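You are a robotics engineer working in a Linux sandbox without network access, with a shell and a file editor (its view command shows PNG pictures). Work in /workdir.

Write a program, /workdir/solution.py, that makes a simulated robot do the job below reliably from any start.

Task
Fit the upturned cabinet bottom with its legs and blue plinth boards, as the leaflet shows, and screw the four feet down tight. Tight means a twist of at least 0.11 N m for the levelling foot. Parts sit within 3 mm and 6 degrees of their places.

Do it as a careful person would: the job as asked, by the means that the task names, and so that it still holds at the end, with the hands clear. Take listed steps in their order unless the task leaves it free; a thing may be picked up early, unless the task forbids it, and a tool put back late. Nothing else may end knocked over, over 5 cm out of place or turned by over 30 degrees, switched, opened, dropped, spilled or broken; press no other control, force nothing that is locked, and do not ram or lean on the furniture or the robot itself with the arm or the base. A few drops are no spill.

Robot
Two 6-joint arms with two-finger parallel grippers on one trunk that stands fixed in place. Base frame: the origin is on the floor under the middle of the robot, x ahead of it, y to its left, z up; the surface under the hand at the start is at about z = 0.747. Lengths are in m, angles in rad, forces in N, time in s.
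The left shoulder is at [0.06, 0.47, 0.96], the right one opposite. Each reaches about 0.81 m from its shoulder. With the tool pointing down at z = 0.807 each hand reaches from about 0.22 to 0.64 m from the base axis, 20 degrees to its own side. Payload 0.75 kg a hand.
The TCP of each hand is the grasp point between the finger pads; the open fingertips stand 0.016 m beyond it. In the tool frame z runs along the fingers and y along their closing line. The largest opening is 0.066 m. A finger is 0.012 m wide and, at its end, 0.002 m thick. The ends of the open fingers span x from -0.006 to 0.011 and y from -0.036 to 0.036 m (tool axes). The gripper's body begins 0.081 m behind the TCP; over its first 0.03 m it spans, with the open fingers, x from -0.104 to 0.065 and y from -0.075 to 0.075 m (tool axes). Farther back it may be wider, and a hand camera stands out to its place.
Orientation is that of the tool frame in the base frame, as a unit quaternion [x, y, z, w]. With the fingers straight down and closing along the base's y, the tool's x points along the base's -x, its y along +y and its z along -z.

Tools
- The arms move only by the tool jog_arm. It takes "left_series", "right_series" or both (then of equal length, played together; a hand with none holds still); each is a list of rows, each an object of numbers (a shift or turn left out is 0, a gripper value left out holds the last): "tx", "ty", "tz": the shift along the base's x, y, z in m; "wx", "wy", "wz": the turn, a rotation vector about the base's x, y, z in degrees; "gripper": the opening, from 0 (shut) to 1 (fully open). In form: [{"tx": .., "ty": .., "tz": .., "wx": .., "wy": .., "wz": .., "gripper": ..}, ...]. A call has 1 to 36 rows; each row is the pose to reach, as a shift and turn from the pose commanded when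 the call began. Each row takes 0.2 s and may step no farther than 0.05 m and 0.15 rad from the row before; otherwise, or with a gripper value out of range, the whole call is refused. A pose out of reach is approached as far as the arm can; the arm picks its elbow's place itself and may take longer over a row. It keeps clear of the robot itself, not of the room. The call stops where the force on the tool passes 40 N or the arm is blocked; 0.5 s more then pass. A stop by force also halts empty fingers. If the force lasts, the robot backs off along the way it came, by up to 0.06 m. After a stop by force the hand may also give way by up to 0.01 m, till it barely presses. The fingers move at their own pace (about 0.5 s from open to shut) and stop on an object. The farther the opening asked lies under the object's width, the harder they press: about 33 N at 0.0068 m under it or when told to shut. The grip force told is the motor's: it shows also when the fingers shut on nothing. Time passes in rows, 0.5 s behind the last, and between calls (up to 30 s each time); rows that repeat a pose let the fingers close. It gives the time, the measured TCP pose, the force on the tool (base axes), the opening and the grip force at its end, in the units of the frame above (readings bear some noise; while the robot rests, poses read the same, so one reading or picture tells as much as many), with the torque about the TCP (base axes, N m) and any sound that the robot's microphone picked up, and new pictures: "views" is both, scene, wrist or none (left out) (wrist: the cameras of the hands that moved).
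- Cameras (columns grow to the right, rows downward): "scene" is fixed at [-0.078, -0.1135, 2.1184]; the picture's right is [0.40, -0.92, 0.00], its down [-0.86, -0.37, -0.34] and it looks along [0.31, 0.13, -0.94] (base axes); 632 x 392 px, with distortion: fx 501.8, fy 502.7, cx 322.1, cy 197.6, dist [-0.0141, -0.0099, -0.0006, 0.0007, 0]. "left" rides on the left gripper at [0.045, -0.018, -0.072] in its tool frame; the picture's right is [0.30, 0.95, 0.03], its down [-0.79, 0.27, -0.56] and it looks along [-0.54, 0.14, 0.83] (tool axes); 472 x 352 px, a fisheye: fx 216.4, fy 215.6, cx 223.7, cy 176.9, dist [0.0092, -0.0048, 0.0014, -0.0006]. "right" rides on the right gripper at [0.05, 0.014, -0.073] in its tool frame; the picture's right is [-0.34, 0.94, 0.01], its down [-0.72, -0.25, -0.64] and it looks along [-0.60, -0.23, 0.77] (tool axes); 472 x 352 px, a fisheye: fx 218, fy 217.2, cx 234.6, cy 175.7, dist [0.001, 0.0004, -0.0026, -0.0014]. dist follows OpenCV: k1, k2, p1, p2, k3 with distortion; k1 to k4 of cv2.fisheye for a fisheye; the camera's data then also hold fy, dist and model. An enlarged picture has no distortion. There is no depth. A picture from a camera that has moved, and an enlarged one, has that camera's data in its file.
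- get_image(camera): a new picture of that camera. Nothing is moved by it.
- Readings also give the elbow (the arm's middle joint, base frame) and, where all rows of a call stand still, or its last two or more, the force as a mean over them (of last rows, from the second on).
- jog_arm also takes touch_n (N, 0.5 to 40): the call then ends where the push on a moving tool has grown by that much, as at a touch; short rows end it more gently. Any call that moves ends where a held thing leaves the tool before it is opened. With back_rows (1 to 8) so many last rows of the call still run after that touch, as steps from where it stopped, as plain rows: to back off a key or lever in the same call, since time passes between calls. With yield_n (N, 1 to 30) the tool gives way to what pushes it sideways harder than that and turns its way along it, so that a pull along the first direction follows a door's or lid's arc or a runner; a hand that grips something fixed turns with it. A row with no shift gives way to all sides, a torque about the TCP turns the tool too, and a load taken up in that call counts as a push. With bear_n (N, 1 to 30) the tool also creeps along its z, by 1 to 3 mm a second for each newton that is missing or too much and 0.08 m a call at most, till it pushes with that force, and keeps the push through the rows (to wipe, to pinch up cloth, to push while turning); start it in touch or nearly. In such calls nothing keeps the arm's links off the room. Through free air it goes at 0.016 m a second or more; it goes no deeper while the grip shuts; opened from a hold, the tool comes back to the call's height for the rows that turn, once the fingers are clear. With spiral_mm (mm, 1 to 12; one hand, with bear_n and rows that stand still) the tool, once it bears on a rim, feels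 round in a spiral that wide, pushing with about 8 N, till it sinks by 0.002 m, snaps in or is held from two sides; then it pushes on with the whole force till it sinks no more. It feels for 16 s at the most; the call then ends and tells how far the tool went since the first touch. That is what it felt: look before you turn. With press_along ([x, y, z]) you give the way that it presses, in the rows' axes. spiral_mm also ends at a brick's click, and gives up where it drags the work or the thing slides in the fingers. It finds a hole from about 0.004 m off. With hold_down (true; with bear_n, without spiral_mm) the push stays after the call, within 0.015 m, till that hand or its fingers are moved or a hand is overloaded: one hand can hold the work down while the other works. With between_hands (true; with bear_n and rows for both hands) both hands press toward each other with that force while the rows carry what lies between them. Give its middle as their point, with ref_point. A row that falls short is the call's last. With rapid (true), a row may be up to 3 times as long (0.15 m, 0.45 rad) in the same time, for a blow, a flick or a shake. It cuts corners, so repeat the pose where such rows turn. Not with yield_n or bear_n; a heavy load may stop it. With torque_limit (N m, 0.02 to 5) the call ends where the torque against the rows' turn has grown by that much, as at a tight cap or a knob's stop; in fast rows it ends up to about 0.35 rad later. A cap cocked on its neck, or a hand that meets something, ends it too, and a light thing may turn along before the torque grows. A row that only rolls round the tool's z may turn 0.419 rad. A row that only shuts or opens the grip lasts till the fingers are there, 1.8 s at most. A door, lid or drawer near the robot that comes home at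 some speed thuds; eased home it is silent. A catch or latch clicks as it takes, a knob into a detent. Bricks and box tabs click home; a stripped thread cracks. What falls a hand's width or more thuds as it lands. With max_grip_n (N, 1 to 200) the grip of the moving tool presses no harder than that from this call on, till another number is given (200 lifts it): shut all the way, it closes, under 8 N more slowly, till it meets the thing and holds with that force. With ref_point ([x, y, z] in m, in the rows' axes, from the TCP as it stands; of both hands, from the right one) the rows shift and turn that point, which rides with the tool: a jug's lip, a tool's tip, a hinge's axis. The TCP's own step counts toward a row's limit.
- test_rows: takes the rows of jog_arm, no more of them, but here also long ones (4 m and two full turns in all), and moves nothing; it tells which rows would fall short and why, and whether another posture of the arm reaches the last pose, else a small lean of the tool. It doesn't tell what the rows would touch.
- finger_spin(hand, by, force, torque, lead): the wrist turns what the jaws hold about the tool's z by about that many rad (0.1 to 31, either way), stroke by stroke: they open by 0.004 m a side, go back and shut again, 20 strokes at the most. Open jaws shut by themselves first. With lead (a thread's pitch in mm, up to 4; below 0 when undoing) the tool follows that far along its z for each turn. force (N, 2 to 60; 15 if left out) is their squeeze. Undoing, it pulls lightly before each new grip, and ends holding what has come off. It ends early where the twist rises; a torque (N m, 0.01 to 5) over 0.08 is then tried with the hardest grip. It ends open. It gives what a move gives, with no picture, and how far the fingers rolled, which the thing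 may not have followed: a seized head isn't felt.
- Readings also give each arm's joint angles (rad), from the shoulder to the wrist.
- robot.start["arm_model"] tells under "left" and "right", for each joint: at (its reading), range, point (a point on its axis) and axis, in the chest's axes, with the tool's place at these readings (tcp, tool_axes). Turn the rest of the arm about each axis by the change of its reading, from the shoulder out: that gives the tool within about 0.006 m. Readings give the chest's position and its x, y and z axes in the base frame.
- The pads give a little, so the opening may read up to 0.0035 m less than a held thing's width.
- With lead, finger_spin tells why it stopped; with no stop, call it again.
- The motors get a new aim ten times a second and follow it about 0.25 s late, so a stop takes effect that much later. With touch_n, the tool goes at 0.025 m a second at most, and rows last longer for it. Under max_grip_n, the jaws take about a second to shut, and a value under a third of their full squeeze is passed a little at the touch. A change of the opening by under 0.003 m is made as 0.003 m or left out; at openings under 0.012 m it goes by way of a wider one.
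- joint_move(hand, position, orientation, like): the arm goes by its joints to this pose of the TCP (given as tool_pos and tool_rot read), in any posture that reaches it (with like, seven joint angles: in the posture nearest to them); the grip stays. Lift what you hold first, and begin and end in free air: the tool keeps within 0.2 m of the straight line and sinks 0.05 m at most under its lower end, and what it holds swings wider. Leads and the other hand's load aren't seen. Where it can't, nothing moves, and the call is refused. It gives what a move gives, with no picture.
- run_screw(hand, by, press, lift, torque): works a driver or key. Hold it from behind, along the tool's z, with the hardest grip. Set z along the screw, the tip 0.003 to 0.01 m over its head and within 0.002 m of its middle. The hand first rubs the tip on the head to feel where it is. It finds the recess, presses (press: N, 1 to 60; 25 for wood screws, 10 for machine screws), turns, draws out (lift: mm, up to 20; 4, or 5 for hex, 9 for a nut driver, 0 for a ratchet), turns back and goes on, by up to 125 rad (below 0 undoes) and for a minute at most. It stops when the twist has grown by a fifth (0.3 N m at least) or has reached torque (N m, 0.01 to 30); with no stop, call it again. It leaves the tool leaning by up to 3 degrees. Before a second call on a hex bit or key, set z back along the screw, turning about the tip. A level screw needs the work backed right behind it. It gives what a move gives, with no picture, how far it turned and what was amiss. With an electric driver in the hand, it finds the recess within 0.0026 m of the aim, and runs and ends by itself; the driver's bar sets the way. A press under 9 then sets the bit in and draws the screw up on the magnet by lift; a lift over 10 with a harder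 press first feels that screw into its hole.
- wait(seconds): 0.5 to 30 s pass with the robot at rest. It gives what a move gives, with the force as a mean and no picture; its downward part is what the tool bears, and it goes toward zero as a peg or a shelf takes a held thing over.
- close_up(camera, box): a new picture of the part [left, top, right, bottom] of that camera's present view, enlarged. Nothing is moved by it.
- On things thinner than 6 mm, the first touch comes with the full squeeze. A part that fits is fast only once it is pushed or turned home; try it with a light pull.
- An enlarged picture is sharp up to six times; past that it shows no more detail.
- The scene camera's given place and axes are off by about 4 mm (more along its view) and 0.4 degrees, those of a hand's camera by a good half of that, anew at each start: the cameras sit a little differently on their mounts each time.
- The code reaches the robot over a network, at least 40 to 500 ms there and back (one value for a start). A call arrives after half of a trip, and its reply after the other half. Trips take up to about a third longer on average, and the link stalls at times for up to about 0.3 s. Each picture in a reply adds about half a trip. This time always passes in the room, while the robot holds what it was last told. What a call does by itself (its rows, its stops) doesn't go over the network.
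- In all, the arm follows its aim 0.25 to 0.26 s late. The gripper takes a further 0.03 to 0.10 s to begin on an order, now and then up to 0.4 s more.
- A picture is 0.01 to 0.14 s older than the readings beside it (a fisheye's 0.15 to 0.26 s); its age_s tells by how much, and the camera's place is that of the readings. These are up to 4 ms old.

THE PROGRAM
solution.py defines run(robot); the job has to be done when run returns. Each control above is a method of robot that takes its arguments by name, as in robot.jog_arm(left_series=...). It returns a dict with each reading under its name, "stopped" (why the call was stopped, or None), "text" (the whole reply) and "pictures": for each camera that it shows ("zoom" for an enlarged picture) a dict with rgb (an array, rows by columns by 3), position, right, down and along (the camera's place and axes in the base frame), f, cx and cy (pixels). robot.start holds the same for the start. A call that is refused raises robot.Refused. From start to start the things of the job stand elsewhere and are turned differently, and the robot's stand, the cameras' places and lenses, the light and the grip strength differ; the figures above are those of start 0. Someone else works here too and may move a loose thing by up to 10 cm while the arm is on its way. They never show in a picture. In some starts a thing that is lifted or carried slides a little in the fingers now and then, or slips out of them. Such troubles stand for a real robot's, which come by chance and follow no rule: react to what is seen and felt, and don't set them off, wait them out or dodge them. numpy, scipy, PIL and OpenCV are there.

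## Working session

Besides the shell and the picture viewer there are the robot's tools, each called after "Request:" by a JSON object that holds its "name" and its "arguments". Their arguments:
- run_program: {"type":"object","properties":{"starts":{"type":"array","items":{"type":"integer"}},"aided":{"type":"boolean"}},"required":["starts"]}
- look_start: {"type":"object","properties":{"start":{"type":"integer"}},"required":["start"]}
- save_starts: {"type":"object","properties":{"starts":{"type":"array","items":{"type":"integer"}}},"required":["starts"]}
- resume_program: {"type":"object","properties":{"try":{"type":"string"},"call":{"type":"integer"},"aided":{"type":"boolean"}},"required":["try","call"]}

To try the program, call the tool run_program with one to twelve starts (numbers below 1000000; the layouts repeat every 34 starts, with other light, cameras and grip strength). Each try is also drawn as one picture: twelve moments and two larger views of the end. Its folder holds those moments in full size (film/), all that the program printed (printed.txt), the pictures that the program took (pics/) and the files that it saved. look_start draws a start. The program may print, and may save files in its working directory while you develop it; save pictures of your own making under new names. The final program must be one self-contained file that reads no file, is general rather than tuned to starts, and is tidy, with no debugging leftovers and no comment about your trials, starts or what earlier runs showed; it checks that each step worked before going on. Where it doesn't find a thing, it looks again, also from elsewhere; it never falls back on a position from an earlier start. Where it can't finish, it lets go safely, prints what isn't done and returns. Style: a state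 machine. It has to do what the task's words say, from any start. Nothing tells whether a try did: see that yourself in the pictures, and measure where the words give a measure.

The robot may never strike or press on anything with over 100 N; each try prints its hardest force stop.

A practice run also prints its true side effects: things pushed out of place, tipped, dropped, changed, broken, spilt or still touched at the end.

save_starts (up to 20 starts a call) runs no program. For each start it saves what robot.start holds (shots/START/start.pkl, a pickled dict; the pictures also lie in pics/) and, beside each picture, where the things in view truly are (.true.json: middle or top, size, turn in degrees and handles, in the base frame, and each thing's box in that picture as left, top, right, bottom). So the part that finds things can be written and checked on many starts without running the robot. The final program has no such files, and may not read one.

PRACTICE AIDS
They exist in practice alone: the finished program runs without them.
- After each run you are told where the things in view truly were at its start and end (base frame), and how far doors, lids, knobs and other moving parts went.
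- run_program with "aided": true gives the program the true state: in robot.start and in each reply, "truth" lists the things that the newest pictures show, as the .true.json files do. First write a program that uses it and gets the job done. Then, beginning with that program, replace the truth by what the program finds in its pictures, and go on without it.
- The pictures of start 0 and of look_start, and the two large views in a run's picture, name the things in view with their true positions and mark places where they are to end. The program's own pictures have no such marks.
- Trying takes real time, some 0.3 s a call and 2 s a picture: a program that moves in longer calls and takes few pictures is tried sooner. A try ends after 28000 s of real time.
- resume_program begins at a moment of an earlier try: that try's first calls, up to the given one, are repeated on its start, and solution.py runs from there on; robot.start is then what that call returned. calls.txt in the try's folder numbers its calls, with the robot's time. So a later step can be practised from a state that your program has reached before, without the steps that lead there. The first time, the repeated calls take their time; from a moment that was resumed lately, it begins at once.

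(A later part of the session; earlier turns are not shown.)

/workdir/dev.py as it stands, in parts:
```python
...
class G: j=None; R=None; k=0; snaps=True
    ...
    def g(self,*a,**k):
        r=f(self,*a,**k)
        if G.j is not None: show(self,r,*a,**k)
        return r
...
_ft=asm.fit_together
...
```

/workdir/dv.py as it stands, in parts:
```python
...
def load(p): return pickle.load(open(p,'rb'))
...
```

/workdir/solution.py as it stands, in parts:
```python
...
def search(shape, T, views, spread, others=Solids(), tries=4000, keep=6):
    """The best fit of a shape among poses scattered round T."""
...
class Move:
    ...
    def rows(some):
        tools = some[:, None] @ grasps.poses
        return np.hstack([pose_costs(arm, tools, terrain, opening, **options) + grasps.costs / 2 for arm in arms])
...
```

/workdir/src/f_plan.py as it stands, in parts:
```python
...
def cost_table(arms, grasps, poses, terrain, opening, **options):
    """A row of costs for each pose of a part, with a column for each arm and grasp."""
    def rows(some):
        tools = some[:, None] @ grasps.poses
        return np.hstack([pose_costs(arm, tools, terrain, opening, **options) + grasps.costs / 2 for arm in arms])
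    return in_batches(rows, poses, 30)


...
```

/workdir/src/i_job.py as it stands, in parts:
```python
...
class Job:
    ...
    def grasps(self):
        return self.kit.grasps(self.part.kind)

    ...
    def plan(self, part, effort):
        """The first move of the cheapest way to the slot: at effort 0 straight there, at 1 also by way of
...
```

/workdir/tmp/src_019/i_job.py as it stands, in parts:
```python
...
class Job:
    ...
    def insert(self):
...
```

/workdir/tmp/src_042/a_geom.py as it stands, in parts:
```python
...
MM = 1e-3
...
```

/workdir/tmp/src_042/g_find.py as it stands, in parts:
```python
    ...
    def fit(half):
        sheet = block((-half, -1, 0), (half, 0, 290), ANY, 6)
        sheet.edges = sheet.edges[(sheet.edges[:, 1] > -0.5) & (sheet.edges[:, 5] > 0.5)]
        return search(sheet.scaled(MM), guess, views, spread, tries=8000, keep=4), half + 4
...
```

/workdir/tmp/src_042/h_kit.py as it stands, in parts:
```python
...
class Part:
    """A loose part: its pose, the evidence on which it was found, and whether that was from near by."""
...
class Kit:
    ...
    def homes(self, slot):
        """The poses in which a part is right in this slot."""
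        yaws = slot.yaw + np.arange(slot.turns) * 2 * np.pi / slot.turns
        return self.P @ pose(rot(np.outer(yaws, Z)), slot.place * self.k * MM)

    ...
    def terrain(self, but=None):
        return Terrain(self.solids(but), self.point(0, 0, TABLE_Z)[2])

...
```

View /workdir/runs/043_start85/film.png

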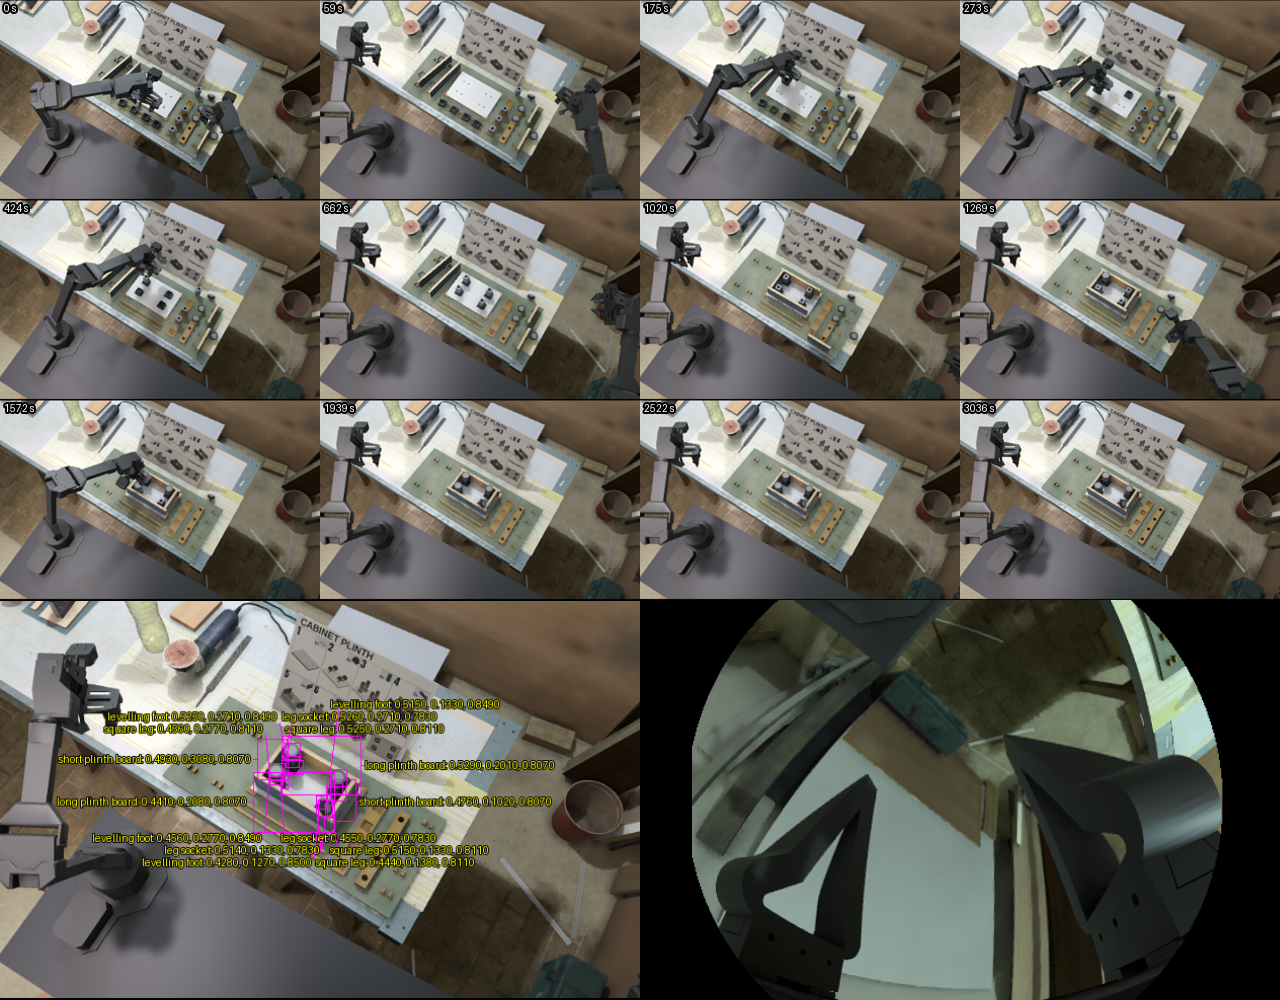

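```bash
cd /workdir; head -c 300 solution.py; cat > tmp/q72.py <<'E'
import glob,re,sys,numpy as np
for pat in sys.argv[1:]:
  for d in sorted(glob.glob('/workdir/runs/%s*'%pat)):
    try: T=open(d+'/trace.txt').read()
    except: continue
    for m in re.finditer(r'START_THREAD(.*?)\n(RELEASE|BACK_OUT|SLIPPED)',T,re.S):
        b=m[1]; hs=[float(x[1]) for x in re.findall(r'press 4 to (\S+) \[\S+ \S+ (\S+)',b)]
        dep=float(re.search(r'press 4 to (\S+)',b)[1])+5
        w=re.search(r'wind (\d+) rows.*F (\[.*?\]).* h (\S+)',b)
        print(d[-11:],'dep %.1f'%dep,'rim %.1f'%hs[0],' '.join('%.1f'%(h-hs[0]) for h in hs[1:]),'| rows %s h-rim %.1f F %s'%(w[1],float(w[3])-hs[0],w[2]) if w else m[2])
E
python tmp/q72.py 041 042 043
```

```text
"""Fits the upturned cabinet bottom with its sockets, legs, plinth boards and feet, in the leaflet's order.

The parts are found by fitting edge models to the hand cameras' pictures, and each arm's errors are
tracked by where its camera sees the work. Job is the state machine. After gauge > seek_pan041_start23 dep 14.0 rim 13.7 -5.0 | rows 11 h-rim -5.6 F [-11.9 8.0 1.2]
041_start23 dep 14.0 rim 14.5 -5.3 | rows 2 h-rim -5.0 F [-9.0 -11.3 0.7]
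041_start23 dep 14.0 rim 14.1 -5.4 | rows 11 h-rim -5.5 F [-6.5 4.5 3.2]
041_start23 dep 14.0 rim 15.5 -5.8 | rows 9 h-rim -6.4 F [-8.3 -11.4 1.5]
041_start37 dep 13.3 rim 13.5 -3.5 | rows 8 h-rim -3.3 F [-12.4 3.9 2.0]
041_start37 dep 13.3 rim 13.5 -3.0 | rows 2 h-rim -1.7 F [-3.4 -8.5 1.7]
041_start37 dep 13.3 rim 14.5 0.0 -0.4 -0.6 -0.2 -0.6 -0.6 -0.7 -0.7 -0.6 -0.4 -0.7 -0.5 -0.6 -0.7 -0.7 -0.5 -0.7 -0.5 -0.6 BACK_OUT
041_start37 dep 13.3 rim 14.2 -3.8 | rows 11 h-rim -4.1 F [7.0 -5.2 3.1]
041_start37 dep 13.3 rim 13.3 0.4 0.7 0.5 -2.6 | rows 2 h-rim -2.3 F [-6.1 -12.6 2.6]
041_start38 dep 14.1 rim 14.1 -5.7 | rows 10 h-rim -6.2 F [0.5 -0.9 -0.2]
041_start38 dep 14.1 rim 14.8 -5.7 | rows 4 h-rim -5.9 F [-7.5 -12.3 2.1]
041_start38 dep 14.1 rim 14.7 -5.8 | rows 11 h-rim -6.8 F [4.8 -5.0 -0.4]
041_start38 dep 14.1 rim 14.7 -5.8 | rows 7 h-rim -6.5 F [-8.0 -12.1 1.6]
041_start39 dep 13.7 rim 14.1 -3.2 | rows 3 h-rim -3.1 F [-12.1 4.5 1.6]
041_start39 dep 13.7 rim 13.8 -3.2 | rows 7 h-rim -3.3 F [-10.2 6.7 2.8]
041_start39 dep 13.7 rim 13.3 0.2 0.3 -2.8 | rows 11 h-rim -2.9 F [4.6 -4.6 -0.6]
041_start39 dep 13.7 rim 13.8 -2.9 | rows 3 h-rim -2.8 F [-6.2 -13.4 2.1]
041_start50 dep 13.3 rim 13.8 -5.4 | rows 9 h-rim -5.3 F [-12.5 5.0 3.0]
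041_start50 dep 13.3 rim 13.3 -5.0 | rows 2 h-rim -4.8 F [-5.5 -9.3 1.9]
041_start50 dep 13.3 rim 13.4 0.2 -5.3 | rows 11 h-rim -5.5 F [-6.4 2.7 4.2]
041_start50 dep 13.3 rim 13.7 -5.3 | rows 3 h-rim -5.3 F [-4.8 -10.0 2.9]
041_start61 dep 13.8 rim 14.1 -3.8 | rows 16 h-rim -4.3 F [-10.8 4.1 2.2]
041_start61 dep 13.8 rim 13.3 -3.4 | rows 8 h-rim -3.2 F [-9.8 5.6 1.9]
041_start61 dep 13.8 rim 13.7 0.2 -3.1 | rows 11 h-rim -3.7 F [0.0 -0.5 6.6]
041_start61 dep 13.8 rim 14.0 -3.6 | rows 11 h-rim -3.9 F [5.7 -5.9 4.1]
042_start23 dep 14.0 rim 13.9 0.0 -5.4 | rows 11 h-rim -5.9 F [-13.8 10.7 1.8]
042_start23 dep 14.0 rim 13.8 -5.2 | rows 2 h-rim -5.4 F [-8.0 -12.3 3.1]
042_start23 dep 14.0 rim 13.5 -0.1 -4.9 | rows 11 h-rim -5.4 F [0.5 -0.5 -0.1]
042_start23 dep 14.0 rim 13.2 -5.4 | rows 8 h-rim -5.6 F [-9.0 -12.4 1.4]
042_start23 dep 14.0 rim 26.5  BACK_OUT
042_start23 dep 14.0 rim 27.5  BACK_OUT
042_start23 dep 14.0 rim 26.8  BACK_OUT
042_start40 dep 13.1 rim 13.5 -5.4 | rows 2 h-rim -5.1 F [-10.5 4.5 4.4]
042_start40 dep 13.1 rim 13.1 -5.4 | rows 2 h-rim -5.1 F [-6.2 -10.3 3.7]
042_start40 dep 13.1 rim 13.2 -5.4 | rows 10 h-rim -5.8 F [4.1 -3.8 0.5]
042_start40 dep 13.1 rim 12.9 0.1 -5.2 | rows 3 h-rim -5.1 F [-5.9 -12.4 3.0]
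042_start41 dep 13.2 rim 13.0 -5.8 | rows 8 h-rim -5.6 F [2.2 -3.9 1.4]
042_start41 dep 13.2 rim 13.4 -5.7 | rows 3 h-rim -5.7 F [-11.8 7.1 2.4]
042_start41 dep 13.2 rim 13.6 -5.7 | rows 6 h-rim -5.7 F [3.9 -5.2 -1.9]
042_start41 dep 13.2 rim 13.5 -5.6 | rows 2 h-rim -5.7 F [-6.1 -14.4 1.4]
042_start42 dep 13.9 rim 13.0 -5.2 | rows 7 h-rim -5.2 F [-9.6 8.3 2.4]
042_start42 dep 13.9 rim 14.1 -4.9 | rows 10 h-rim -5.5 F [-10.8 -9.9 1.8]
042_start42 dep 13.9 rim 14.0 0.0 -5.1 | rows 2 h-rim -4.8 F [-4.4 -11.4 3.3]
042_start42 dep 13.9 rim 14.7 -5.4 | rows 10 h-rim -5.9 F [7.1 6.9 2.4]
042_start59 dep 13.1 rim 12.9 -4.9 | rows 10 h-rim -5.4 F [1.5 -3.5 1.5]
042_start59 dep 13.1 rim 13.1 -5.2 | rows 12 h-rim -5.9 F [-8.6 -12.0 3.2]
042_start59 dep 13.1 rim 12.8 -5.3 | rows 11 h-rim -5.1 F [1.1 -2.6 2.4]
042_start59 dep 13.1 rim 13.3 -4.7 | rows 10 h-rim -5.4 F [5.6 7.2 2.8]
042_start60 dep 13.6 rim 13.6 -4.4 | rows 11 h-rim -4.7 F [-8.1 1.7 4.4]
042_start60 dep 13.6 rim 13.7 -4.8 | rows 6 h-rim -4.5 F [-10.2 4.9 2.4]
042_start60 dep 13.6 rim 13.6 -4.8 | rows 26 h-rim -6.1 F [3.8 -3.4 1.6]
042_start60 dep 13.6 rim 13.3 -4.4 | rows 10 h-rim -4.9 F [4.6 -4.9 2.3]
042_start62 dep 13.8 rim 13.1 -4.7 | rows 3 h-rim -4.5 F [-12.2 5.6 4.5]
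042_start62 dep 13.8 rim 13.4 -4.5 | rows 5 h-rim -4.5 F [-10.4 8.2 2.1]
042_start62 dep 13.8 rim 14.0 -5.3 | rows 11 h-rim -5.5 F [3.3 -3.3 0.4]
042_start62 dep 13.8 rim 13.8 -5.2 | rows 2 h-rim -4.8 F [-4.0 -11.8 2.4]
042_start63 dep 13.7 rim 13.3 -4.3 | rows 2 h-rim -4.1 F [-2.8 -6.8 1.9]
042_start63 dep 13.7 rim 13.3 -5.0 | rows 14 h-rim -5.4 F [-8.6 -9.0 2.6]
042_start63 dep 13.7 rim 13.4 -4.7 | rows 2 h-rim -4.5 F [-5.7 -10.9 1.2]
042_start63 dep 13.7 rim 13.5 -5.4 | rows 10 h-rim -5.7 F [4.1 4.3 1.2]
43_start100 dep 14.0 rim 14.1 -4.2 | rows 16 h-rim -4.5 F [-8.1 4.5 2.9]
43_start100 dep 14.0 rim 14.4 -4.0 | rows 9 h-rim -4.2 F [-10.6 7.5 2.4]
43_start100 dep 14.0 rim 14.4 -4.5 | rows 5 h-rim -4.2 F [3.3 -4.0 -1.0]
43_start100 dep 14.0 rim 14.1 -4.1 | rows 2 h-rim -3.5 F [-1.5 -4.6 1.4]
43_start122 dep 13.3 rim 12.6 -3.7 | rows 5 h-rim -3.2 F [-11.7 7.9 1.8]
43_start122 dep 13.3 rim 13.0 -4.2 | rows 2 h-rim -3.4 F [-9.2 -11.7 1.6]
43_start122 dep 13.3 rim 12.8 -3.7 | rows 2 h-rim -3.6 F [-3.1 -11.6 3.3]
43_start122 dep 13.3 rim 13.4 -3.8 | rows 11 h-rim -4.5 F [7.5 7.6 2.6]
43_start137 dep 14.0 rim 13.9 -4.6 | rows 2 h-rim -4.3 F [-11.6 3.0 2.7]
43_start137 dep 14.0 rim 13.5 -4.6 | rows 2 h-rim -4.4 F [-6.1 -8.8 1.9]
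43_start137 dep 14.0 rim 14.5 0.0 -0.2 0.1 0.2 0.4 0.4 -0.1 0.0 0.2 0.4 0.2 0.0 0.1 0.2 0.1 0.4 0.2 0.1 -4.5 | rows 4 h-rim -3.9 F [-11.5 3.5 1.3]
43_start137 dep 14.0 rim 14.1 -0.6 -5.1 | rows 3 h-rim -4.9 F [-6.7 -10.7 4.4]
043_start23 dep 14.0 rim 13.6 -5.1 | rows 11 h-rim -5.4 F [-11.4 8.0 1.0]
043_start23 dep 14.0 rim 14.3 -5.7 | rows 2 h-rim -5.7 F [-9.2 -11.8 3.2]
043_start23 dep 14.0 rim 12.7 -4.8 | rows 11 h-rim -5.2 F [4.5 -3.7 0.7]
043_start23 dep 14.0 rim 13.7 -5.1 | rows 8 h-rim -6.1 F [-8.4 -12.3 0.2]
043_start82 dep 13.9 rim 14.6 -5.9 | rows 10 h-rim -6.3 F [8.0 -7.9 3.4]
043_start82 dep 13.9 rim 14.7 -5.8 | rows 3 h-rim -5.9 F [-7.6 -10.6 1.5]
043_start82 dep 13.9 rim 13.7 -5.7 | rows 11 h-rim -5.8 F [5.6 -5.3 4.0]
043_start82 dep 13.9 rim 15.0 -5.6 | rows 9 h-rim -5.9 F [-7.1 -10.7 2.6]
043_start85 dep 13.1 rim 13.2 -3.2 | rows 17 h-rim -4.4 F [-12.2 4.6 0.0]
043_start85 dep 13.1 rim 12.6 -3.5 | rows 13 h-rim -4.0 F [-10.4 8.0 3.3]
043_start85 dep 13.1 rim 12.8 -0.1 -3.2 | rows 10 h-rim -3.2 F [1.3 -1.4 3.3]
043_start85 dep 13.1 rim 13.7 -1.2 -0.8 -1.1 -0.6 -0.8 -3.4 | rows 4 h-rim -1.1 F [-10.0 7.4 6.2]
043_start90 dep 13.3 rim 12.7 -5.1 | rows 7 h-rim -5.0 F [-11.3 3.2 0.7]
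043_start90 dep 13.3 rim 12.6 -5.7 | rows 4 h-rim -4.8 F [-11.2 5.6 2.0]
043_start90 dep 13.3 rim 13.3 -5.6 | rows 10 h-rim -5.8 F [5.2 -3.8 0.4]
043_start90 dep 13.3 rim 14.4 -0.4 -1.2 -6.8 | rows 2 h-rim -5.8 F [-1.1 -7.6 2.8]
043_start92 dep 13.2 rim 13.8 -3.1 | rows 17 h-rim -4.1 F [-4.4 2.9 3.5]
043_start92 dep 13.2 rim 12.9 -3.1 | rows 14 h-rim -3.8 F [-11.8 5.8 3.0]
043_start92 dep 13.2 rim 13.3 -3.0 | rows 10 h-rim -2.9 F [4.7 -2.2 -0.9]
043_start92 dep 13.2 rim 13.1 -2.9 | rows 8 h-rim -2.7 F [2.9 -4.2 2.6]
```

```bash
cd /workdir; sed -n 90,282p src/g_find.py
```

```text
# Brightness, blueness and greenness of each material, as logarithms against the kit board:
# on an upright face, on one that looks up, and their spread.
PAINTS = np.array([[(-0.99, 0.02, -0.050), (-0.48, 0.10, -0.068), (0.38, 0.10, 0.038)],
                   [(-0.26, 0.115, -0.066), (0.18, 0.145, -0.076), (0.26, 0.07, 0.032)],
                   [(-0.64, 0.35, -0.037), (-0.20, 0.46, -0.055), (0.28, 0.15, 0.042)],
                   [(-0.38, -0.22, -0.037), (0.45, -0.135, -0.060), (0.32, 0.10, 0.034)]])
WAYS = all_ways(200)


class Template:
    """What a part shows toward each direction: points on its edges, on its faces and just beside it."""

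    def __init__(self, shape):
        self.middle = shape.middle
        self.materials = np.intersect1d(shape.faces[:, 6], range(4)).astype(int)
        solids, rng = shape.solids, np.random.default_rng(0)
        cloud = rng.uniform(shape.points.min(0), shape.points.max(0), (400, 3))
        self.core = cloud[solids.distance(cloud) < 0][:14]
        grown = solids.grown(2.5 * MM)
        edges, faces, beside = [], [], []
        for way in WAYS:
            eye = self.middle + 0.4 * way
            shown = shape.edges[seen_edges(shape, pose(), eye), :6]
            runs = unit(np.cross(shown[:, 3:], way))
            edges.append(self.draw(shown, ((runs @ runs.T) ** 12).sum(1) ** -0.8, 96))
            shown = shape.faces[seen_faces(shape, pose(), eye)]
            faces.append(self.draw(shown, abs(shown[:, 3:6] @ way), 64))
            ring = (edges[-1][:, :3] + 6 * MM * unit(np.cross(rng.normal(size=(3, 96, 3)), way))).reshape(-1, 3)
            beside.append(thin(ring[~grown.hide(eye, 2 * ring - eye)], 24, True))
        self.edges, self.faces, self.beside = np.array(edges), np.array(faces), np.array(beside)

    @staticmethod
    def draw(rows, weights, count):
        return rows[np.searchsorted(np.cumsum(weights) / weights.sum(), (np.arange(count) + 0.5) / count)]


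class Scout:
    """Seeks parts in views whose cameras are known, by their edges and colours."""

    CELL = 6 * MM
    WORTH = dict(long=2.2, short=1.2, leg=1.0, socket=0.9, foot=1.0)

    def __init__(self, kit, views, spot=None, radius=0.0):
        self.kit, self.views, self.close = kit, views, spot is not None
        self.low, self.high = np.array([-0.56, -0.26, -0.03]), np.array([0.56, 0.22, 0.11])
        if self.close:
            self.low[:2], self.high[:2] = at(inv(kit.P), spot)[:2] + [[-radius], [radius]]
        self.rng = np.random.default_rng(len(views))
        self.free, self.paints = [], []
        for view in views:
            free = ~(view.blind | view.hidden_by(view.fingers))
            self.free.append(np.pad(free, 1))
            self.paints.append(np.pad(self.paint_maps(view, free), ((1, 1), (1, 1), (0, 2), (0, 0))))

    def paint_maps(self, view, free):
        """For each material, upright and looking up: the log odds that a pixel shows it."""
        uv = np.stack(np.indices(free.shape)[::-1], -1)
        x, y, _ = np.moveaxis(apply(inv(self.kit.P), view.on_level(uv, self.kit.point(0, 0, MAT_Z)[2])), -1, 0) / MM
        tone = np.log(view.tone + 5) @ np.array([[1 / 3, -1, -0.5], [1 / 3, 0, 1], [1 / 3, 1, -0.5]], np.float32)
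        area = free & (abs(x) < 480) & (abs(y - 25) < 220)
        mat = tone[area & (abs(x) < 350) & (abs(y - 25) < 150) & ~view.hidden_by(self.kit.fixtures().grown(4 * MM))]
        maps = np.zeros(free.shape + (4, 2), np.float32)
        if len(mat) > 500:
            tone = tone - np.median(mat[mat[:, 2] > np.median(mat[:, 2])], 0) + [0, 0, 0.015]
            for material, up in np.ndindex(4, 2):
                like = np.exp(-0.5 * norm((tone - PAINTS[material, up]) / PAINTS[material, 2]) ** 2)
                maps[..., material, up] = np.log(0.1 + like / (like[area].mean() + 0.1 * like + 1e-3))
        return maps

    def explain(self, solids):
        """Takes the pixels that these solids cover out of the search."""
        for view, free in zip(self.views, self.free):
            free[1:-1, 1:-1] &= ~view.hidden_by(solids)

    def evidence(self, kind, poses, tolerance=1):
        """How well the views bear out a part at each pose; tolerance is in pixels."""
        return in_batches(lambda some: self._evidence(kind, some, tolerance), poses, 2000)

    def _evidence(self, kind, poses, tolerance):
        template = self.kit.template(kind)
        total, seen = np.zeros((2, len(poses)))
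        for view, free, paint in zip(self.views, self.free, self.paints):
            uv = view.project(at(poses, template.middle))
            index = np.flatnonzero((abs(uv - view.size / 2) < view.size / 2 + 20).all(1))
            T = poses[index]
            sight = at(inv(T), view.eye) - template.middle
            way, weight = (sight @ WAYS.T).argmax(1), np.minimum(0.4 / norm(sight), 1) ** 2
            edges, faces, beside = (rows[way, ::tolerance] for rows in (template.edges, template.faces, template.beside))
            votes, cells = edge_votes(view, edges, T, tolerance)
            lines = ((votes - 0.36 - 0.05 * tolerance) * free[cells]).mean(1)
            seen[index] += weight * free[cells].mean(1)
            cells = view.cells(view.project(apply(T, faces[..., :3])))
            up = (faces[..., 3:6] * T[:, None, 2, :3]).sum(2) > 0.45
            colours = (paint[cells + (faces[..., 6].astype(int), up.astype(int))] * free[cells]).mean(1)
            cells = view.cells(view.project(apply(T, beside)))
            spill = (paint[cells][:, :, template.materials].max((2, 3), initial=0) * free[cells]).mean(1)
            total[index] += weight * np.maximum(5 * lines + 0.6 * colours - 0.8 * spill, -0.6)
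        corners = apply(inv(self.kit.P) @ poses, self.kit.shapes[kind].corners)
        sunk = (self.kit.ground(corners) - corners[..., 2]).max(1)
        return (2 * total / np.sqrt(seen + 0.5) - 0.6 * (poses[:, 2, 2] < 0.9999)
                - np.maximum(sunk - 3 * MM * tolerance, 0) / (5 * MM) - self.kit.mistrust(kind, poses))

    def seeds(self, kind, tilted, trust):
        """Random poses of a part at rest; the greater the trust, the more they keep to where its colours show."""
        count = 30000 if tilted else 15000
        kit, template, rng = self.kit, self.kit.template(kind), self.rng
        grid = np.stack(np.meshgrid(*map(np.arange, self.low, self.high, [self.CELL] * 3), indexing='ij'), -1)
        points = apply(kit.P, grid.reshape(-1, 3))
        votes = -9.0 * in_batches(lambda some: kit.obstacles.hide(kit.point(0, 0, 400), some), points, 20000)
        for view, free, paint in zip(self.views, self.free, self.paints):
            odds = cv2.GaussianBlur(paint[:, :, template.materials].max((2, 3), initial=-1.0) * free, (0, 0), 2)
            votes += odds[view.cells(view.project(points))]
        votes = trust * np.clip(votes, -3, 2.5).reshape(grid.shape[:3])
        weights = np.exp(votes[:, :, 2:12].max(2)).ravel()
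        n = 12 * count
        centres = grid[:, :, 0].reshape(-1, 3)[rng.choice(len(weights), n, p=weights / weights.sum())]
        tilts = rng.uniform(-np.pi, np.pi, (n, 1)) * np.eye(3)[rng.integers(1 + (kind == 'socket'), size=n)]
        tilts[::2] = np.outer(rng.choice(LYING[kind], n // 2) * DEG, X)
        R = rot(rng.uniform(-np.pi, np.pi, (n, 1)) * Z) @ rot(tilted * tilts)
        ground = np.where(rng.random(n) < 0.6, kit.ground(centres, panel=True), rng.uniform(TABLE_Z, 0, n) * MM)
        heart = np.median(template.core, 0)
        centres[:, 2] = ground - (R[:, 2] @ (kit.shapes[kind].corners - heart).T).min(1)
        poses = pose(R, centres - R @ heart)

        def score(some):
            cells = np.rint((apply(some, template.core) - self.low) / self.CELL).astype(int)
            return votes[tuple(np.clip(cells, 0, np.array(votes.shape) - 1).T)].mean(0)
        scores = in_batches(score, poses, 20000)
        _, place = np.unique(np.rint(centres[:, :2] / 0.015) @ [1000, 1], return_inverse=True)
        order = np.lexsort((-scores, place))
        rank = np.arange(n) - np.searchsorted(place[order], place[order])
        return kit.P @ poses[order[np.argsort(rank / (0.002 * count) - scores[order])[:count]]]

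    def distinct(self, kind, poses, scores, count, each):
        """The best poses, of which only so many may lie at one place."""
        order = np.argsort(-scores)[:10 * count + 3000]
        centres = at(poses[order], self.kit.shapes[kind].middle)
        chosen = []
        while len(order) and len(chosen) < count:
            near = norm(centres - centres[0]) < 0.02
            chosen += list(order[near][:each])
            order, centres = order[~near], centres[~near]
        return poses[chosen]

    def climb(self, kind, poses, rounds):
        """Improves poses by random steps; those that stand upright stay so."""
        shape = self.kit.shapes[kind]
        swing = min(0.3, 0.012 / norm(shape.corners - shape.middle).max())
        scatter = np.array([1.5 * MM / swing, 5 * MM, 4 * MM, 0.3, swing, swing])
        for tolerance, size, count, each in rounds:
            poses = self.distinct(kind, poses, self.evidence(kind, poses, tolerance), count, each)
            steps = self.rng.normal(size=(24, len(poses), 6)) * scatter * size * (self.rng.random((24, len(poses), 6)) < 0.6)
            steps[:2] = 0
            steps[1, :, 5] = np.pi / 2
            steps[:, poses[:, 2, 2] > 0.9999, 3:5] = 0
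            poses = (poses @ nudge(pose(), steps.reshape(-1, 6), shape.middle).reshape(24, -1, 4, 4)).reshape(-1, 4, 4)
        return self.distinct(kind, poses, self.evidence(kind, poses), 12, 1)

    def candidates(self, kind, tilted, trust):
        in_slots = [shift(height * MM * Z) @ self.kit.homes(slot)[0] for slot in self.kit.slots
                    if slot.kind == kind and not slot.done for height in np.arange(0, slot.depth, 3)]
        return self.climb(kind, np.r_[self.seeds(kind, tilted, trust), in_slots],
                          ((3, 1, 200, 10), (2, 0.6, 100, 6), (2, 0.5, 60, 4), (1, 0.3, 40, 3), (1, 0.2, 24, 2)))

    def polish(self, kind, T):
        """The best pose of a part that lies about here, upright or not."""
        middle = self.kit.shapes[kind].middle
        steps = self.rng.normal(size=(3000, 6)) * [5 * MM, 5 * MM, 8 * MM, 0.5, 0.5, 0.5]
        steps[1500:, 3:] = np.outer(self.rng.uniform(-np.pi, np.pi, 1500), T[:3, 0])
        rounds = ((2, 0.8, 20, 20), (1, 0.5, 12, 12)) + ((1, 0.3, 6, 6), (1, 0.15, 4, 4)) * 2
        best = np.array([self.climb(kind, poses, rounds)[0] for poses in (T[None], nudge(T, steps, at(T, middle)))])
        return best[self.evidence(kind, best).argmax()]

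    def find(self, wanted):
        """Up to the wanted number of parts of each kind: the clear ones first, then those that lie askew."""
        wanted, found, pool = dict(wanted), [], {kind: np.zeros((0, 4, 4)) for kind in wanted}
        later = [((0, 1), 1, 1.0)] if self.close else [((0, 1), 0.7, 3.5), ((0, 0, 1), 0.2, 2.2)]
        for tilts, trust, least in [((0,), 1, 3.5)] + later:
            for kind in filter(wanted.get, wanted):
                pool[kind] = np.concatenate([pool[kind]] + [self.candidates(kind, tilted, trust) for tilted in tilts])
            while any(wanted.values()):
                scores = {kind: self.evidence(kind, pool[kind]) for kind in wanted if wanted[kind]}
                scores = {kind: s for kind, s in scores.items() if s.max() > least}
                if not scores:
                    break
                kind = max(scores, key=lambda kind: self.WORTH[kind] * scores[kind].max())
                T = self.polish(kind, pool[kind][scores[kind].argmax()])
                if kind in ('short', 'leg') and T[2, 2] < 0:
                    T = T @ self.kit.shapes[kind].flip
                found.append(Part(kind, T, self.evidence(kind, T[None])[0], self.close))
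                self.explain(self.kit.shapes[kind].solids.moved(T))
                wanted[kind] -= 1
        return found
```

```bash
cd /workdir; sed -n 1,30p src/b_shapes.py | head -5; grep -n "^DIM" -A12 src/b_shapes.py; grep -n "def build_shapes" -A60 src/b_shapes.py; python tt.py 043_start90 1570 1600 | cut -c1-200; cat tmp/pp.py; ls runs/043_start90/pics | tail -14
```

```text
# ---------------------------------------------------------------- models of the kit

DARK, GREY, BLUE, PLY, WHITE, ANY = range(6)
8:DIM = dict(
9-    panel_x=135.15, panel_y=88.2, panel_z=16.0, leg_x=75.0, leg_y=38.15, dowel_x=16.0, hole_r=3.93,
10-    flange_x=22.95, flange_y=19.98, flange_z=3.8, cup=16.8, cup_in=13.46, cup_z=26.0, floor_z=4.0,
11-    dowel_r=3.6, dowel_z=10.0,
12-    leg=12.88, leg_z=69.85, bore_r=8.3,
13-    foot_r=21.03, lobe=0.62, foot_z=11.8, disc_r=14.73, stem_r=7.0, stem_z=14.1,
14-    long_x=126.75, board=5.98, board_z=69.7, groove_x=112.1, groove=6.5, groove_y=2.1,
15-    collar_y=30.08, collar=17.18, collar_in=13.91, collar_low=37.9, collar_high=49.6,
16-    short_x=64.95)
17-LOBES = 14
18-
19-# The turns about its x axis, in degrees, with which a part lies on level ground when it doesn't stand.
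20-LYING = dict(socket=(-98, -30, 30, 98, 180), leg=(90, 180), foot=(45, 90, 180), long=(-44, 90), short=(90,))
146:def build_shapes(d):
147-    """All parts in millimetres, each with its origin on the face that it sits on."""
148-    panel = block((-d['panel_x'], -d['panel_y'], -d['panel_z']), (d['panel_x'], d['panel_y'], 0),
149-                  [ANY] * 5 + [WHITE], 4)
150-    panel.edges = panel.edges[panel.edges[:, 2] > -0.01]
151-    for i, j, k in itertools.product((-1, 1), repeat=3):
152-        panel += circle(d['hole_r'], 0, 16).moved(shift((i * d['leg_x'] + k * d['dowel_x'], j * d['leg_y'], 0)))
153-
154-    socket = block((-d['flange_x'], -d['flange_y'], 0), (d['flange_x'], d['flange_y'], d['flange_z']), DARK)
155-    socket = (socket + frame((0, 0, 0), d['cup'], d['cup_in'], d['flange_z'], d['cup_z'], DARK)).fused()
156-    for s in (-1, 1):
157-        dowel = drum(d['dowel_r'], d['dowel_r'], -d['dowel_z'] + 2, 0, 18, ())
158-        socket += (dowel + patch([1], -d['dowel_z'], -Z, DARK)).moved(shift(s * d['dowel_x'] * X))
159-
160-    leg = block((-d['leg'], -d['leg'], 0), (d['leg'], d['leg'], d['leg_z']), GREY)
161-    leg.faces = leg.faces[(leg.faces[:, 5] < 0.5) | (norm(leg.faces[:, :2]) > d['bore_r'] + 2)]
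162-    leg += circle(d['bore_r'], d['leg_z']) + patch([2, 4, 5], d['leg_z'], Z, DARK)
163-
164-    foot = drum(lambda a: d['foot_r'] + d['lobe'] * np.cos(LOBES * a), d['foot_r'] - d['lobe'],
165-                0, d['foot_z'], 6 * LOBES, (-1, 1))
166-    foot += drum(d['stem_r'], d['stem_r'], -d['stem_z'], 0, 24, (-1,)) + circle(d['disc_r'], d['foot_z'], 40)
167-    foot += patch([3, 7, 11], d['foot_z'], Z, GREY) + patch([16], d['foot_z'], Z, DARK)
168-    foot += patch([11, 16], 0, -Z, DARK) + patch([4], -d['stem_z'], -Z, DARK)
169-
170-    t, top, paint = d['board'], d['board_z'], [PLY, PLY, BLUE, PLY, PLY, PLY]
171-    near, far = d['groove_x'] - d['groove'], d['groove_x'] + d['groove']
172-    long = block((-d['long_x'], -t, 0), (d['long_x'], d['groove_y'], top), paint, 4)
173-    for x0, x1 in ((-d['long_x'], -far), (-near, near), (far, d['long_x'])):
174-        long += block((x0, d['groove_y'], 0), (x1, t, top), paint, 4)
175-    for s in (-1, 1):
176-        x, y = s * d['leg_x'], d['collar_y']
177-        long += frame((x, y, 0), d['collar'], d['collar_in'], d['collar_low'], d['collar_high'], DARK)
178-        long += block((x - d['collar'], t, d['collar_low']), (x + d['collar'], y - d['collar'], d['collar_high']), DARK)
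179-
180-    short = block((-d['short_x'], -t, 0), (d['short_x'], t, top), [PLY, PLY, BLUE, BLUE, PLY, PLY], 3)
181-    return dict(panel=panel, socket=socket, leg=leg, foot=foot, long=long.fused(), short=short)
182-
183-
184-MAT_Z, TABLE_Z = -16, -27.5
185-KIT_BOARD = Solids.box((-380, -140, TABLE_Z), (380, 190, MAT_Z))
186-
187-# Where the kit board holds a part that doesn't stand well: in the tray's pockets and between the rails.
188-NESTS = dict(socket=[(x, 144, -5) for x in range(-120, 121, 15)],
189-             foot=[(-199.5, y, 1.5) for y in (-63.5, 2.5, 68.5, 134.5)] + [(x, 144, -2) for x in range(-120, 121, 40)])
190-TRAY_LANDS = [(-199.5, y, -2) for y in (-30.5, 35.5, 101.5)]
191-
192-
193-def kit_fittings():
194-    """The trays and pegs on the kit board, in the panel's frame (+y toward the robot)."""
195-    boxes = [(-144, 144, 127, 135, -5), (-144, 144, 153, 161, -5), (-221, -179, -86, 162, -2), (-288, -256, -89, 160, 2)]
196-    boxes += [(i * 110, i * 146, j * 63, j * 99, -2) for i in (-1, 1) for j in (-1, 1)]
197-    boxes += [(x - 4, x + 4, y - 8, y + 8, 8) for x in (-329, -350) for y in (135, 66, -25, -94)]
198-    boxes += [(x - 5, x + 5, y - 8, y + 8, 16) for x in (212, 232, 302, 322) for y in (130, -65)]
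199-    return sum((Solids.box((x0, y0, TABLE_Z), (x1, y1, top)) for x0, x1, y0, y1, top in boxes), Solids())
see work 0.65 843 [-0.4 0.2 1.1 -0.0 -0.1 -0.1] #1570
see long 0.68 394 [-0.3 0.1 -1.7 0.4 0.3 0.3] #1570
misfit [-1.2 -1.8 -0.7 0.1 0.2 0.1] True
CHOOSE #1570
REVIEW #1570
see work 0.60 2596 [-0.5 -0.8 0.8 0.1 -0.2 0.2] #1578
see work 0.56 2014 [-0.3 -0.4 -0.5 0.0 -0.1 0.2] #1586
see work 0.57 2016 [-0.7 -0.4 -0.8 0.0 -0.2 0.1] #1586
see work 0.57 2348 [-0.4 0.7 2.1 -0.1 -0.1 -0.1] #1591
see work 0.57 2349 [-0.6 -0.7 2.3 0.4 -0.2 -0.3] #1591
MEAS flB(-0.2,-1.5,-0.0) nlB(0.8,0.5,-0.0) lsB(-0.3,1.1,-0.0)G1.3 rsB(-1.4,-1.5,-0.0)G3.5 flF(0.2,-0.9,0.1) frF(0.1,-1.6,0.2) nlF(0.1,0.3,0.1) nrF(0.1,0.6,0.1)
TRUE flB(-0.1,-1.4,-0.3) nlB(1.4,0.1,-0.3) lsB(-0.6,1.2,-0.3) rsB(-1.2,-2.1,-0.3) flF(0.3,-1.1,-0.1) frF(-0.6,-1.9,-0.1)t1 nlF(-0.0,0.2,-0.1) nrF(0.0,-0.3,-0.1)
FINISH #1591
import sys,glob
from PIL import Image,ImageDraw
run,cols,h=sys.argv[1],int(sys.argv[2]),int(sys.argv[3]); ims=[]
for n in sys.argv[4:]:
    im=Image.open(glob.glob('/workdir/runs/%s/pics/%03d_*.png'%(run,int(n)))[0]).convert('RGB'); im=im.resize((int(im.width*h/im.height),h),Image.LANCZOS); ImageDraw.Draw(im).text((4,4),n,fill=(255,0,0)); ims.append(im)
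w=max(i.width for i in ims); W=Image.new('RGB',(w*cols,h*((len(ims)-1)//cols+1)))
for i,im in enumerate(ims): W.paste(im,(i%cols*w,i//cols*h))
W.save('/workdir/tmp/m.png')
962_zoom.json
962_zoom.png
967_zoom.json
967_zoom.png
976_left.json
976_left.png
977_zoom.json
977_zoom.png
981_zoom.json
981_zoom.png
994_zoom.json
994_zoom.png
997_zoom.json
997_zoom.png
```

```bash
cd /workdir; ls runs/043_start90/pics | grep -E '^15[789].*png' | tr '\n' ' '; python tmp/pp.py 043_start90 2 600 1577 1578 1585 1590 2>&1 | tail -1
```

```text
1576_left.png 1577_zoom.png 157_left.png 1580_left.png 1581_zoom.png 1585_zoom.png 158_zoom.png 1596_left.png 1597_zoom.png IndexError: list index out of range
```

```bash
cd /workdir; L=$(ls runs/043_start90/pics | grep png | sort -n | tail -9); echo $L; python tmp/pp.py 043_start90 3 500 $(for f in $L; do case $f in *zoom*) echo ${f%%_*};; esac; done)
```

```text
1645_right.png 1646_zoom.png 1647_zoom.png 1653_left.png 1654_zoom.png 1655_zoom.png 1658_left.png 1659_zoom.png 1660_zoom.png
```

View /workdir/tmp/m.png

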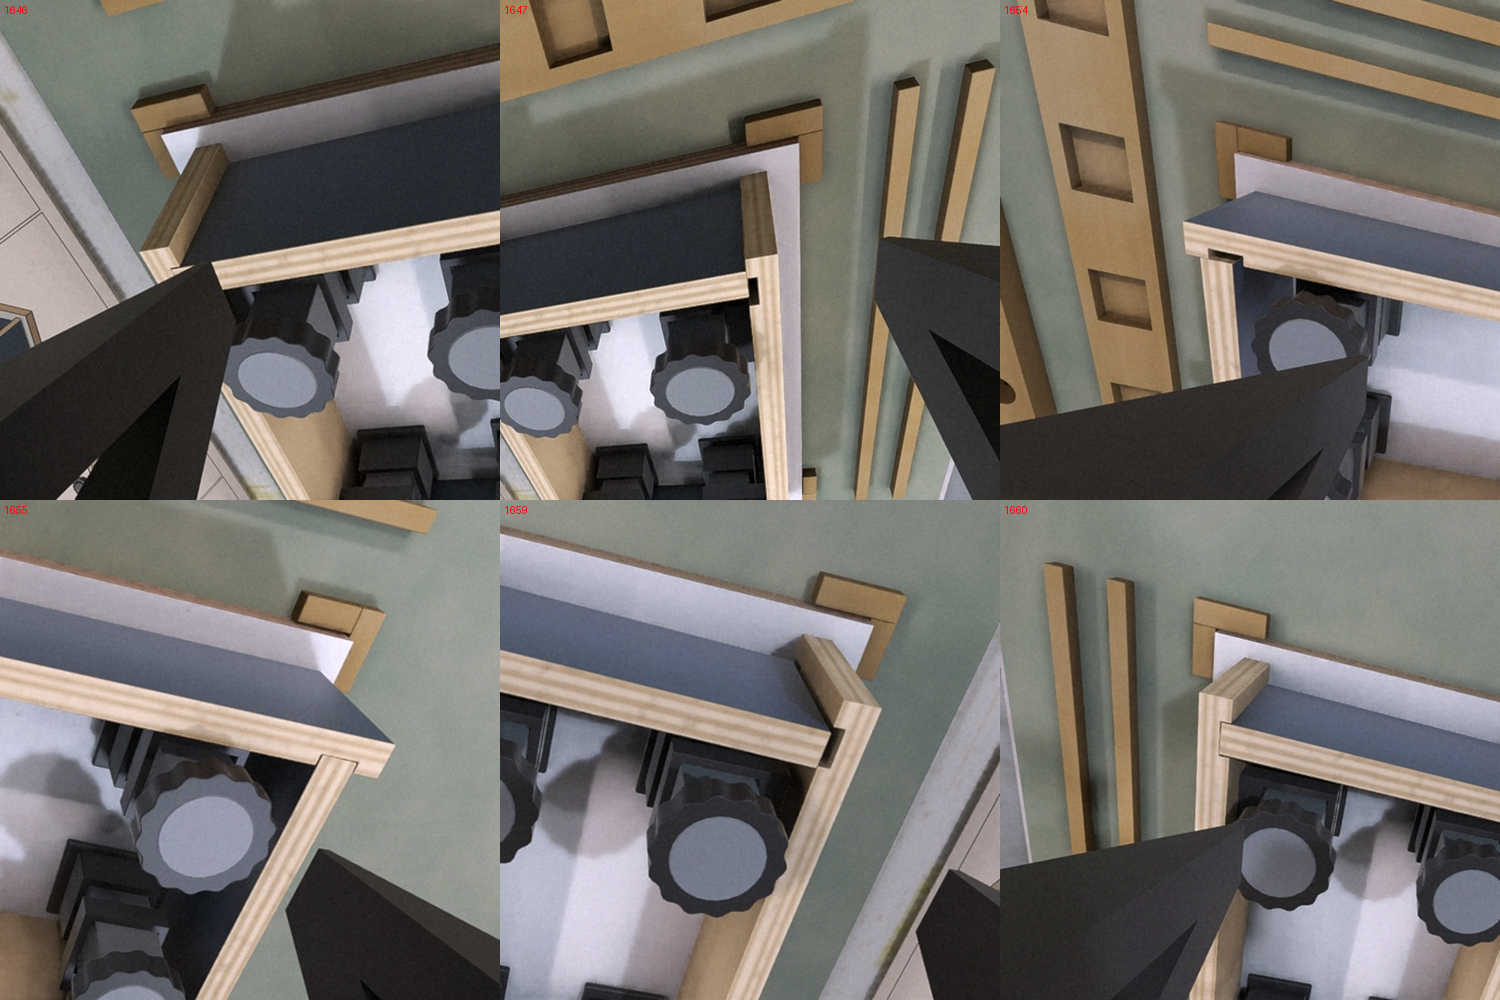

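```bash
cd /workdir; cat off.py | head -40; ls runs/043_start90/meas* runs/043_start137/meas*; cat > tmp/q73.py <<'E'
import sys; sys.path.insert(0,'/workdir')
from dev import *
import dev
f=sys.argv[1]
j,a,truth=pickle.load(open('/workdir/runs/'+f,'rb'))
kit=j.kit; fits=dev._ft(*a)[1:]; slots=[s for s in kit.slots if s.done]; fits=dict(zip(slots,fits))
slot=[s for s in slots if s.name=='right short board'][0]; fit=fits[slot]
slot.unhooked=True; j.slot=slot; slot.done=False; part=Part('short',fit.T,9,True)
pickle.dump((j,part),open('/workdir/tmp/u.pkl','wb'))
arms=list(j.arms.values()); g=kit.grasps('short'); terr=kit.terrain(part); n=len(g.poses)
for rise in (0.0,0.03,0.06,0.075,0.085):
  for w in (9,16):
    for sq in (0,2.5):
      c=cost_table(arms,g,kit.homes(slot),terr,g.width+w*MM,rise=rise,squeeze=sq*MM); print(rise,w,sq,c[:,:n].min().round(1),c[:,n:].min().round(1))
print([j.plan(part,e).cost for e in (0,1,2)])
E
cd tmp; python q73.py 043_start90/$(ls ../runs/043_start90 | grep meas | sort | tail -1)
```

```text
import sys,os; sys.path.insert(0,'/workdir'); os.chdir('/workdir/tmp')
from dev import *
def openrun(run,ck):
    R,j,name=pickle.load(open('/workdir/runs/%s/ck%d.pkl'%(run,ck),'rb')); return j
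_logs={}
def log(run):
    if run not in _logs: _logs[run]={n:(name,k,r) for f in sorted(glob.glob('/workdir/runs/%s/log*.pkl'%run)) for n,name,k,r in pickle.load(open(f,'rb'))}
    return _logs[run]
def views_at(j,run,n):
    L=log(run); ns=[n]
    while L[ns[0]-1][0]!='jog_arm': ns.insert(0,ns[0]-1)
    a=j.arm=j.arms[L[n][1]['camera']]; a._absorb(L[ns[0]-1][2])
    vs=[a._view(list(L[i][2]['pictures'].values())[0]) for i in ns]
    return vs
import re,glob
def cks(run): return sorted(int(re.findall(r'ck(\d+)',f)[0]) for f in glob.glob('/workdir/runs/%s/ck*.pkl'%run))
def at_call(run,n):
    j=openrun(run,max(c for c in cks(run) if c<=n)); return j,views_at(j,run,n)
def oldjob(s):
    """survey of an old run, with the present code"""
    d=sorted(glob.glob('/workdir/runs/01[789]_start%d/job.pkl'%s))[-1]; old=load(d)
    class Fake: start=load('/workdir/shots/%d/start.pkl'%(s%34))
    j=Job(Fake); j.kit.settle(old.kit.P,old.kit.k); j.views=old.views; j.surveys=9; j.hunts=99; j.sightings=old.sightings
    for k,a in j.arms.items():
        c=old.arms[k].calibration; a.calibration.mount,a.calibration.state,a.calibration.spread=c.mount,c.state,c.spread
    c=d.replace('job','loose2')
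    if os.path.exists(c) and not os.environ.get('FRESH'): j.kit.loose,j.kit.obstacles=load(c)
    else: j.kit.obstacles=find_leaflet(j.kit,j.views); j.scan(j.views); pickle.dump((j.kit.loose,j.kit.obstacles),open(c,'wb'))
    for p in j.kit.loose: p.inspected=True
    return j
runs/043_start137/meas2431.pkl
runs/043_start137/meas2494.pkl
runs/043_start90/meas1471.pkl
runs/043_start90/meas1550.pkl
runs/043_start90/meas1591.pkl
0.0 9 0 inf inf
0.0 9 2.5 3.7 inf
0.0 16 0 inf inf
0.0 16 2.5 inf inf
0.03 9 0 inf inf
0.03 9 2.5 3.7 inf
0.03 16 0 inf inf
0.03 16 2.5 inf inf
0.06 9 0 inf inf
0.06 9 2.5 4.1 inf
0.06 16 0 inf inf
0.06 16 2.5 inf inf
0.075 9 0 inf inf
0.075 9 2.5 4.5 inf
0.075 16 0 inf inf
0.075 16 2.5 inf inf
0.085 9 0 inf inf
0.085 9 2.5 4.9 inf
0.085 16 0 inf inf
0.085 16 2.5 inf inf
[np.float64(inf), np.float64(inf), np.float64(inf)]
```

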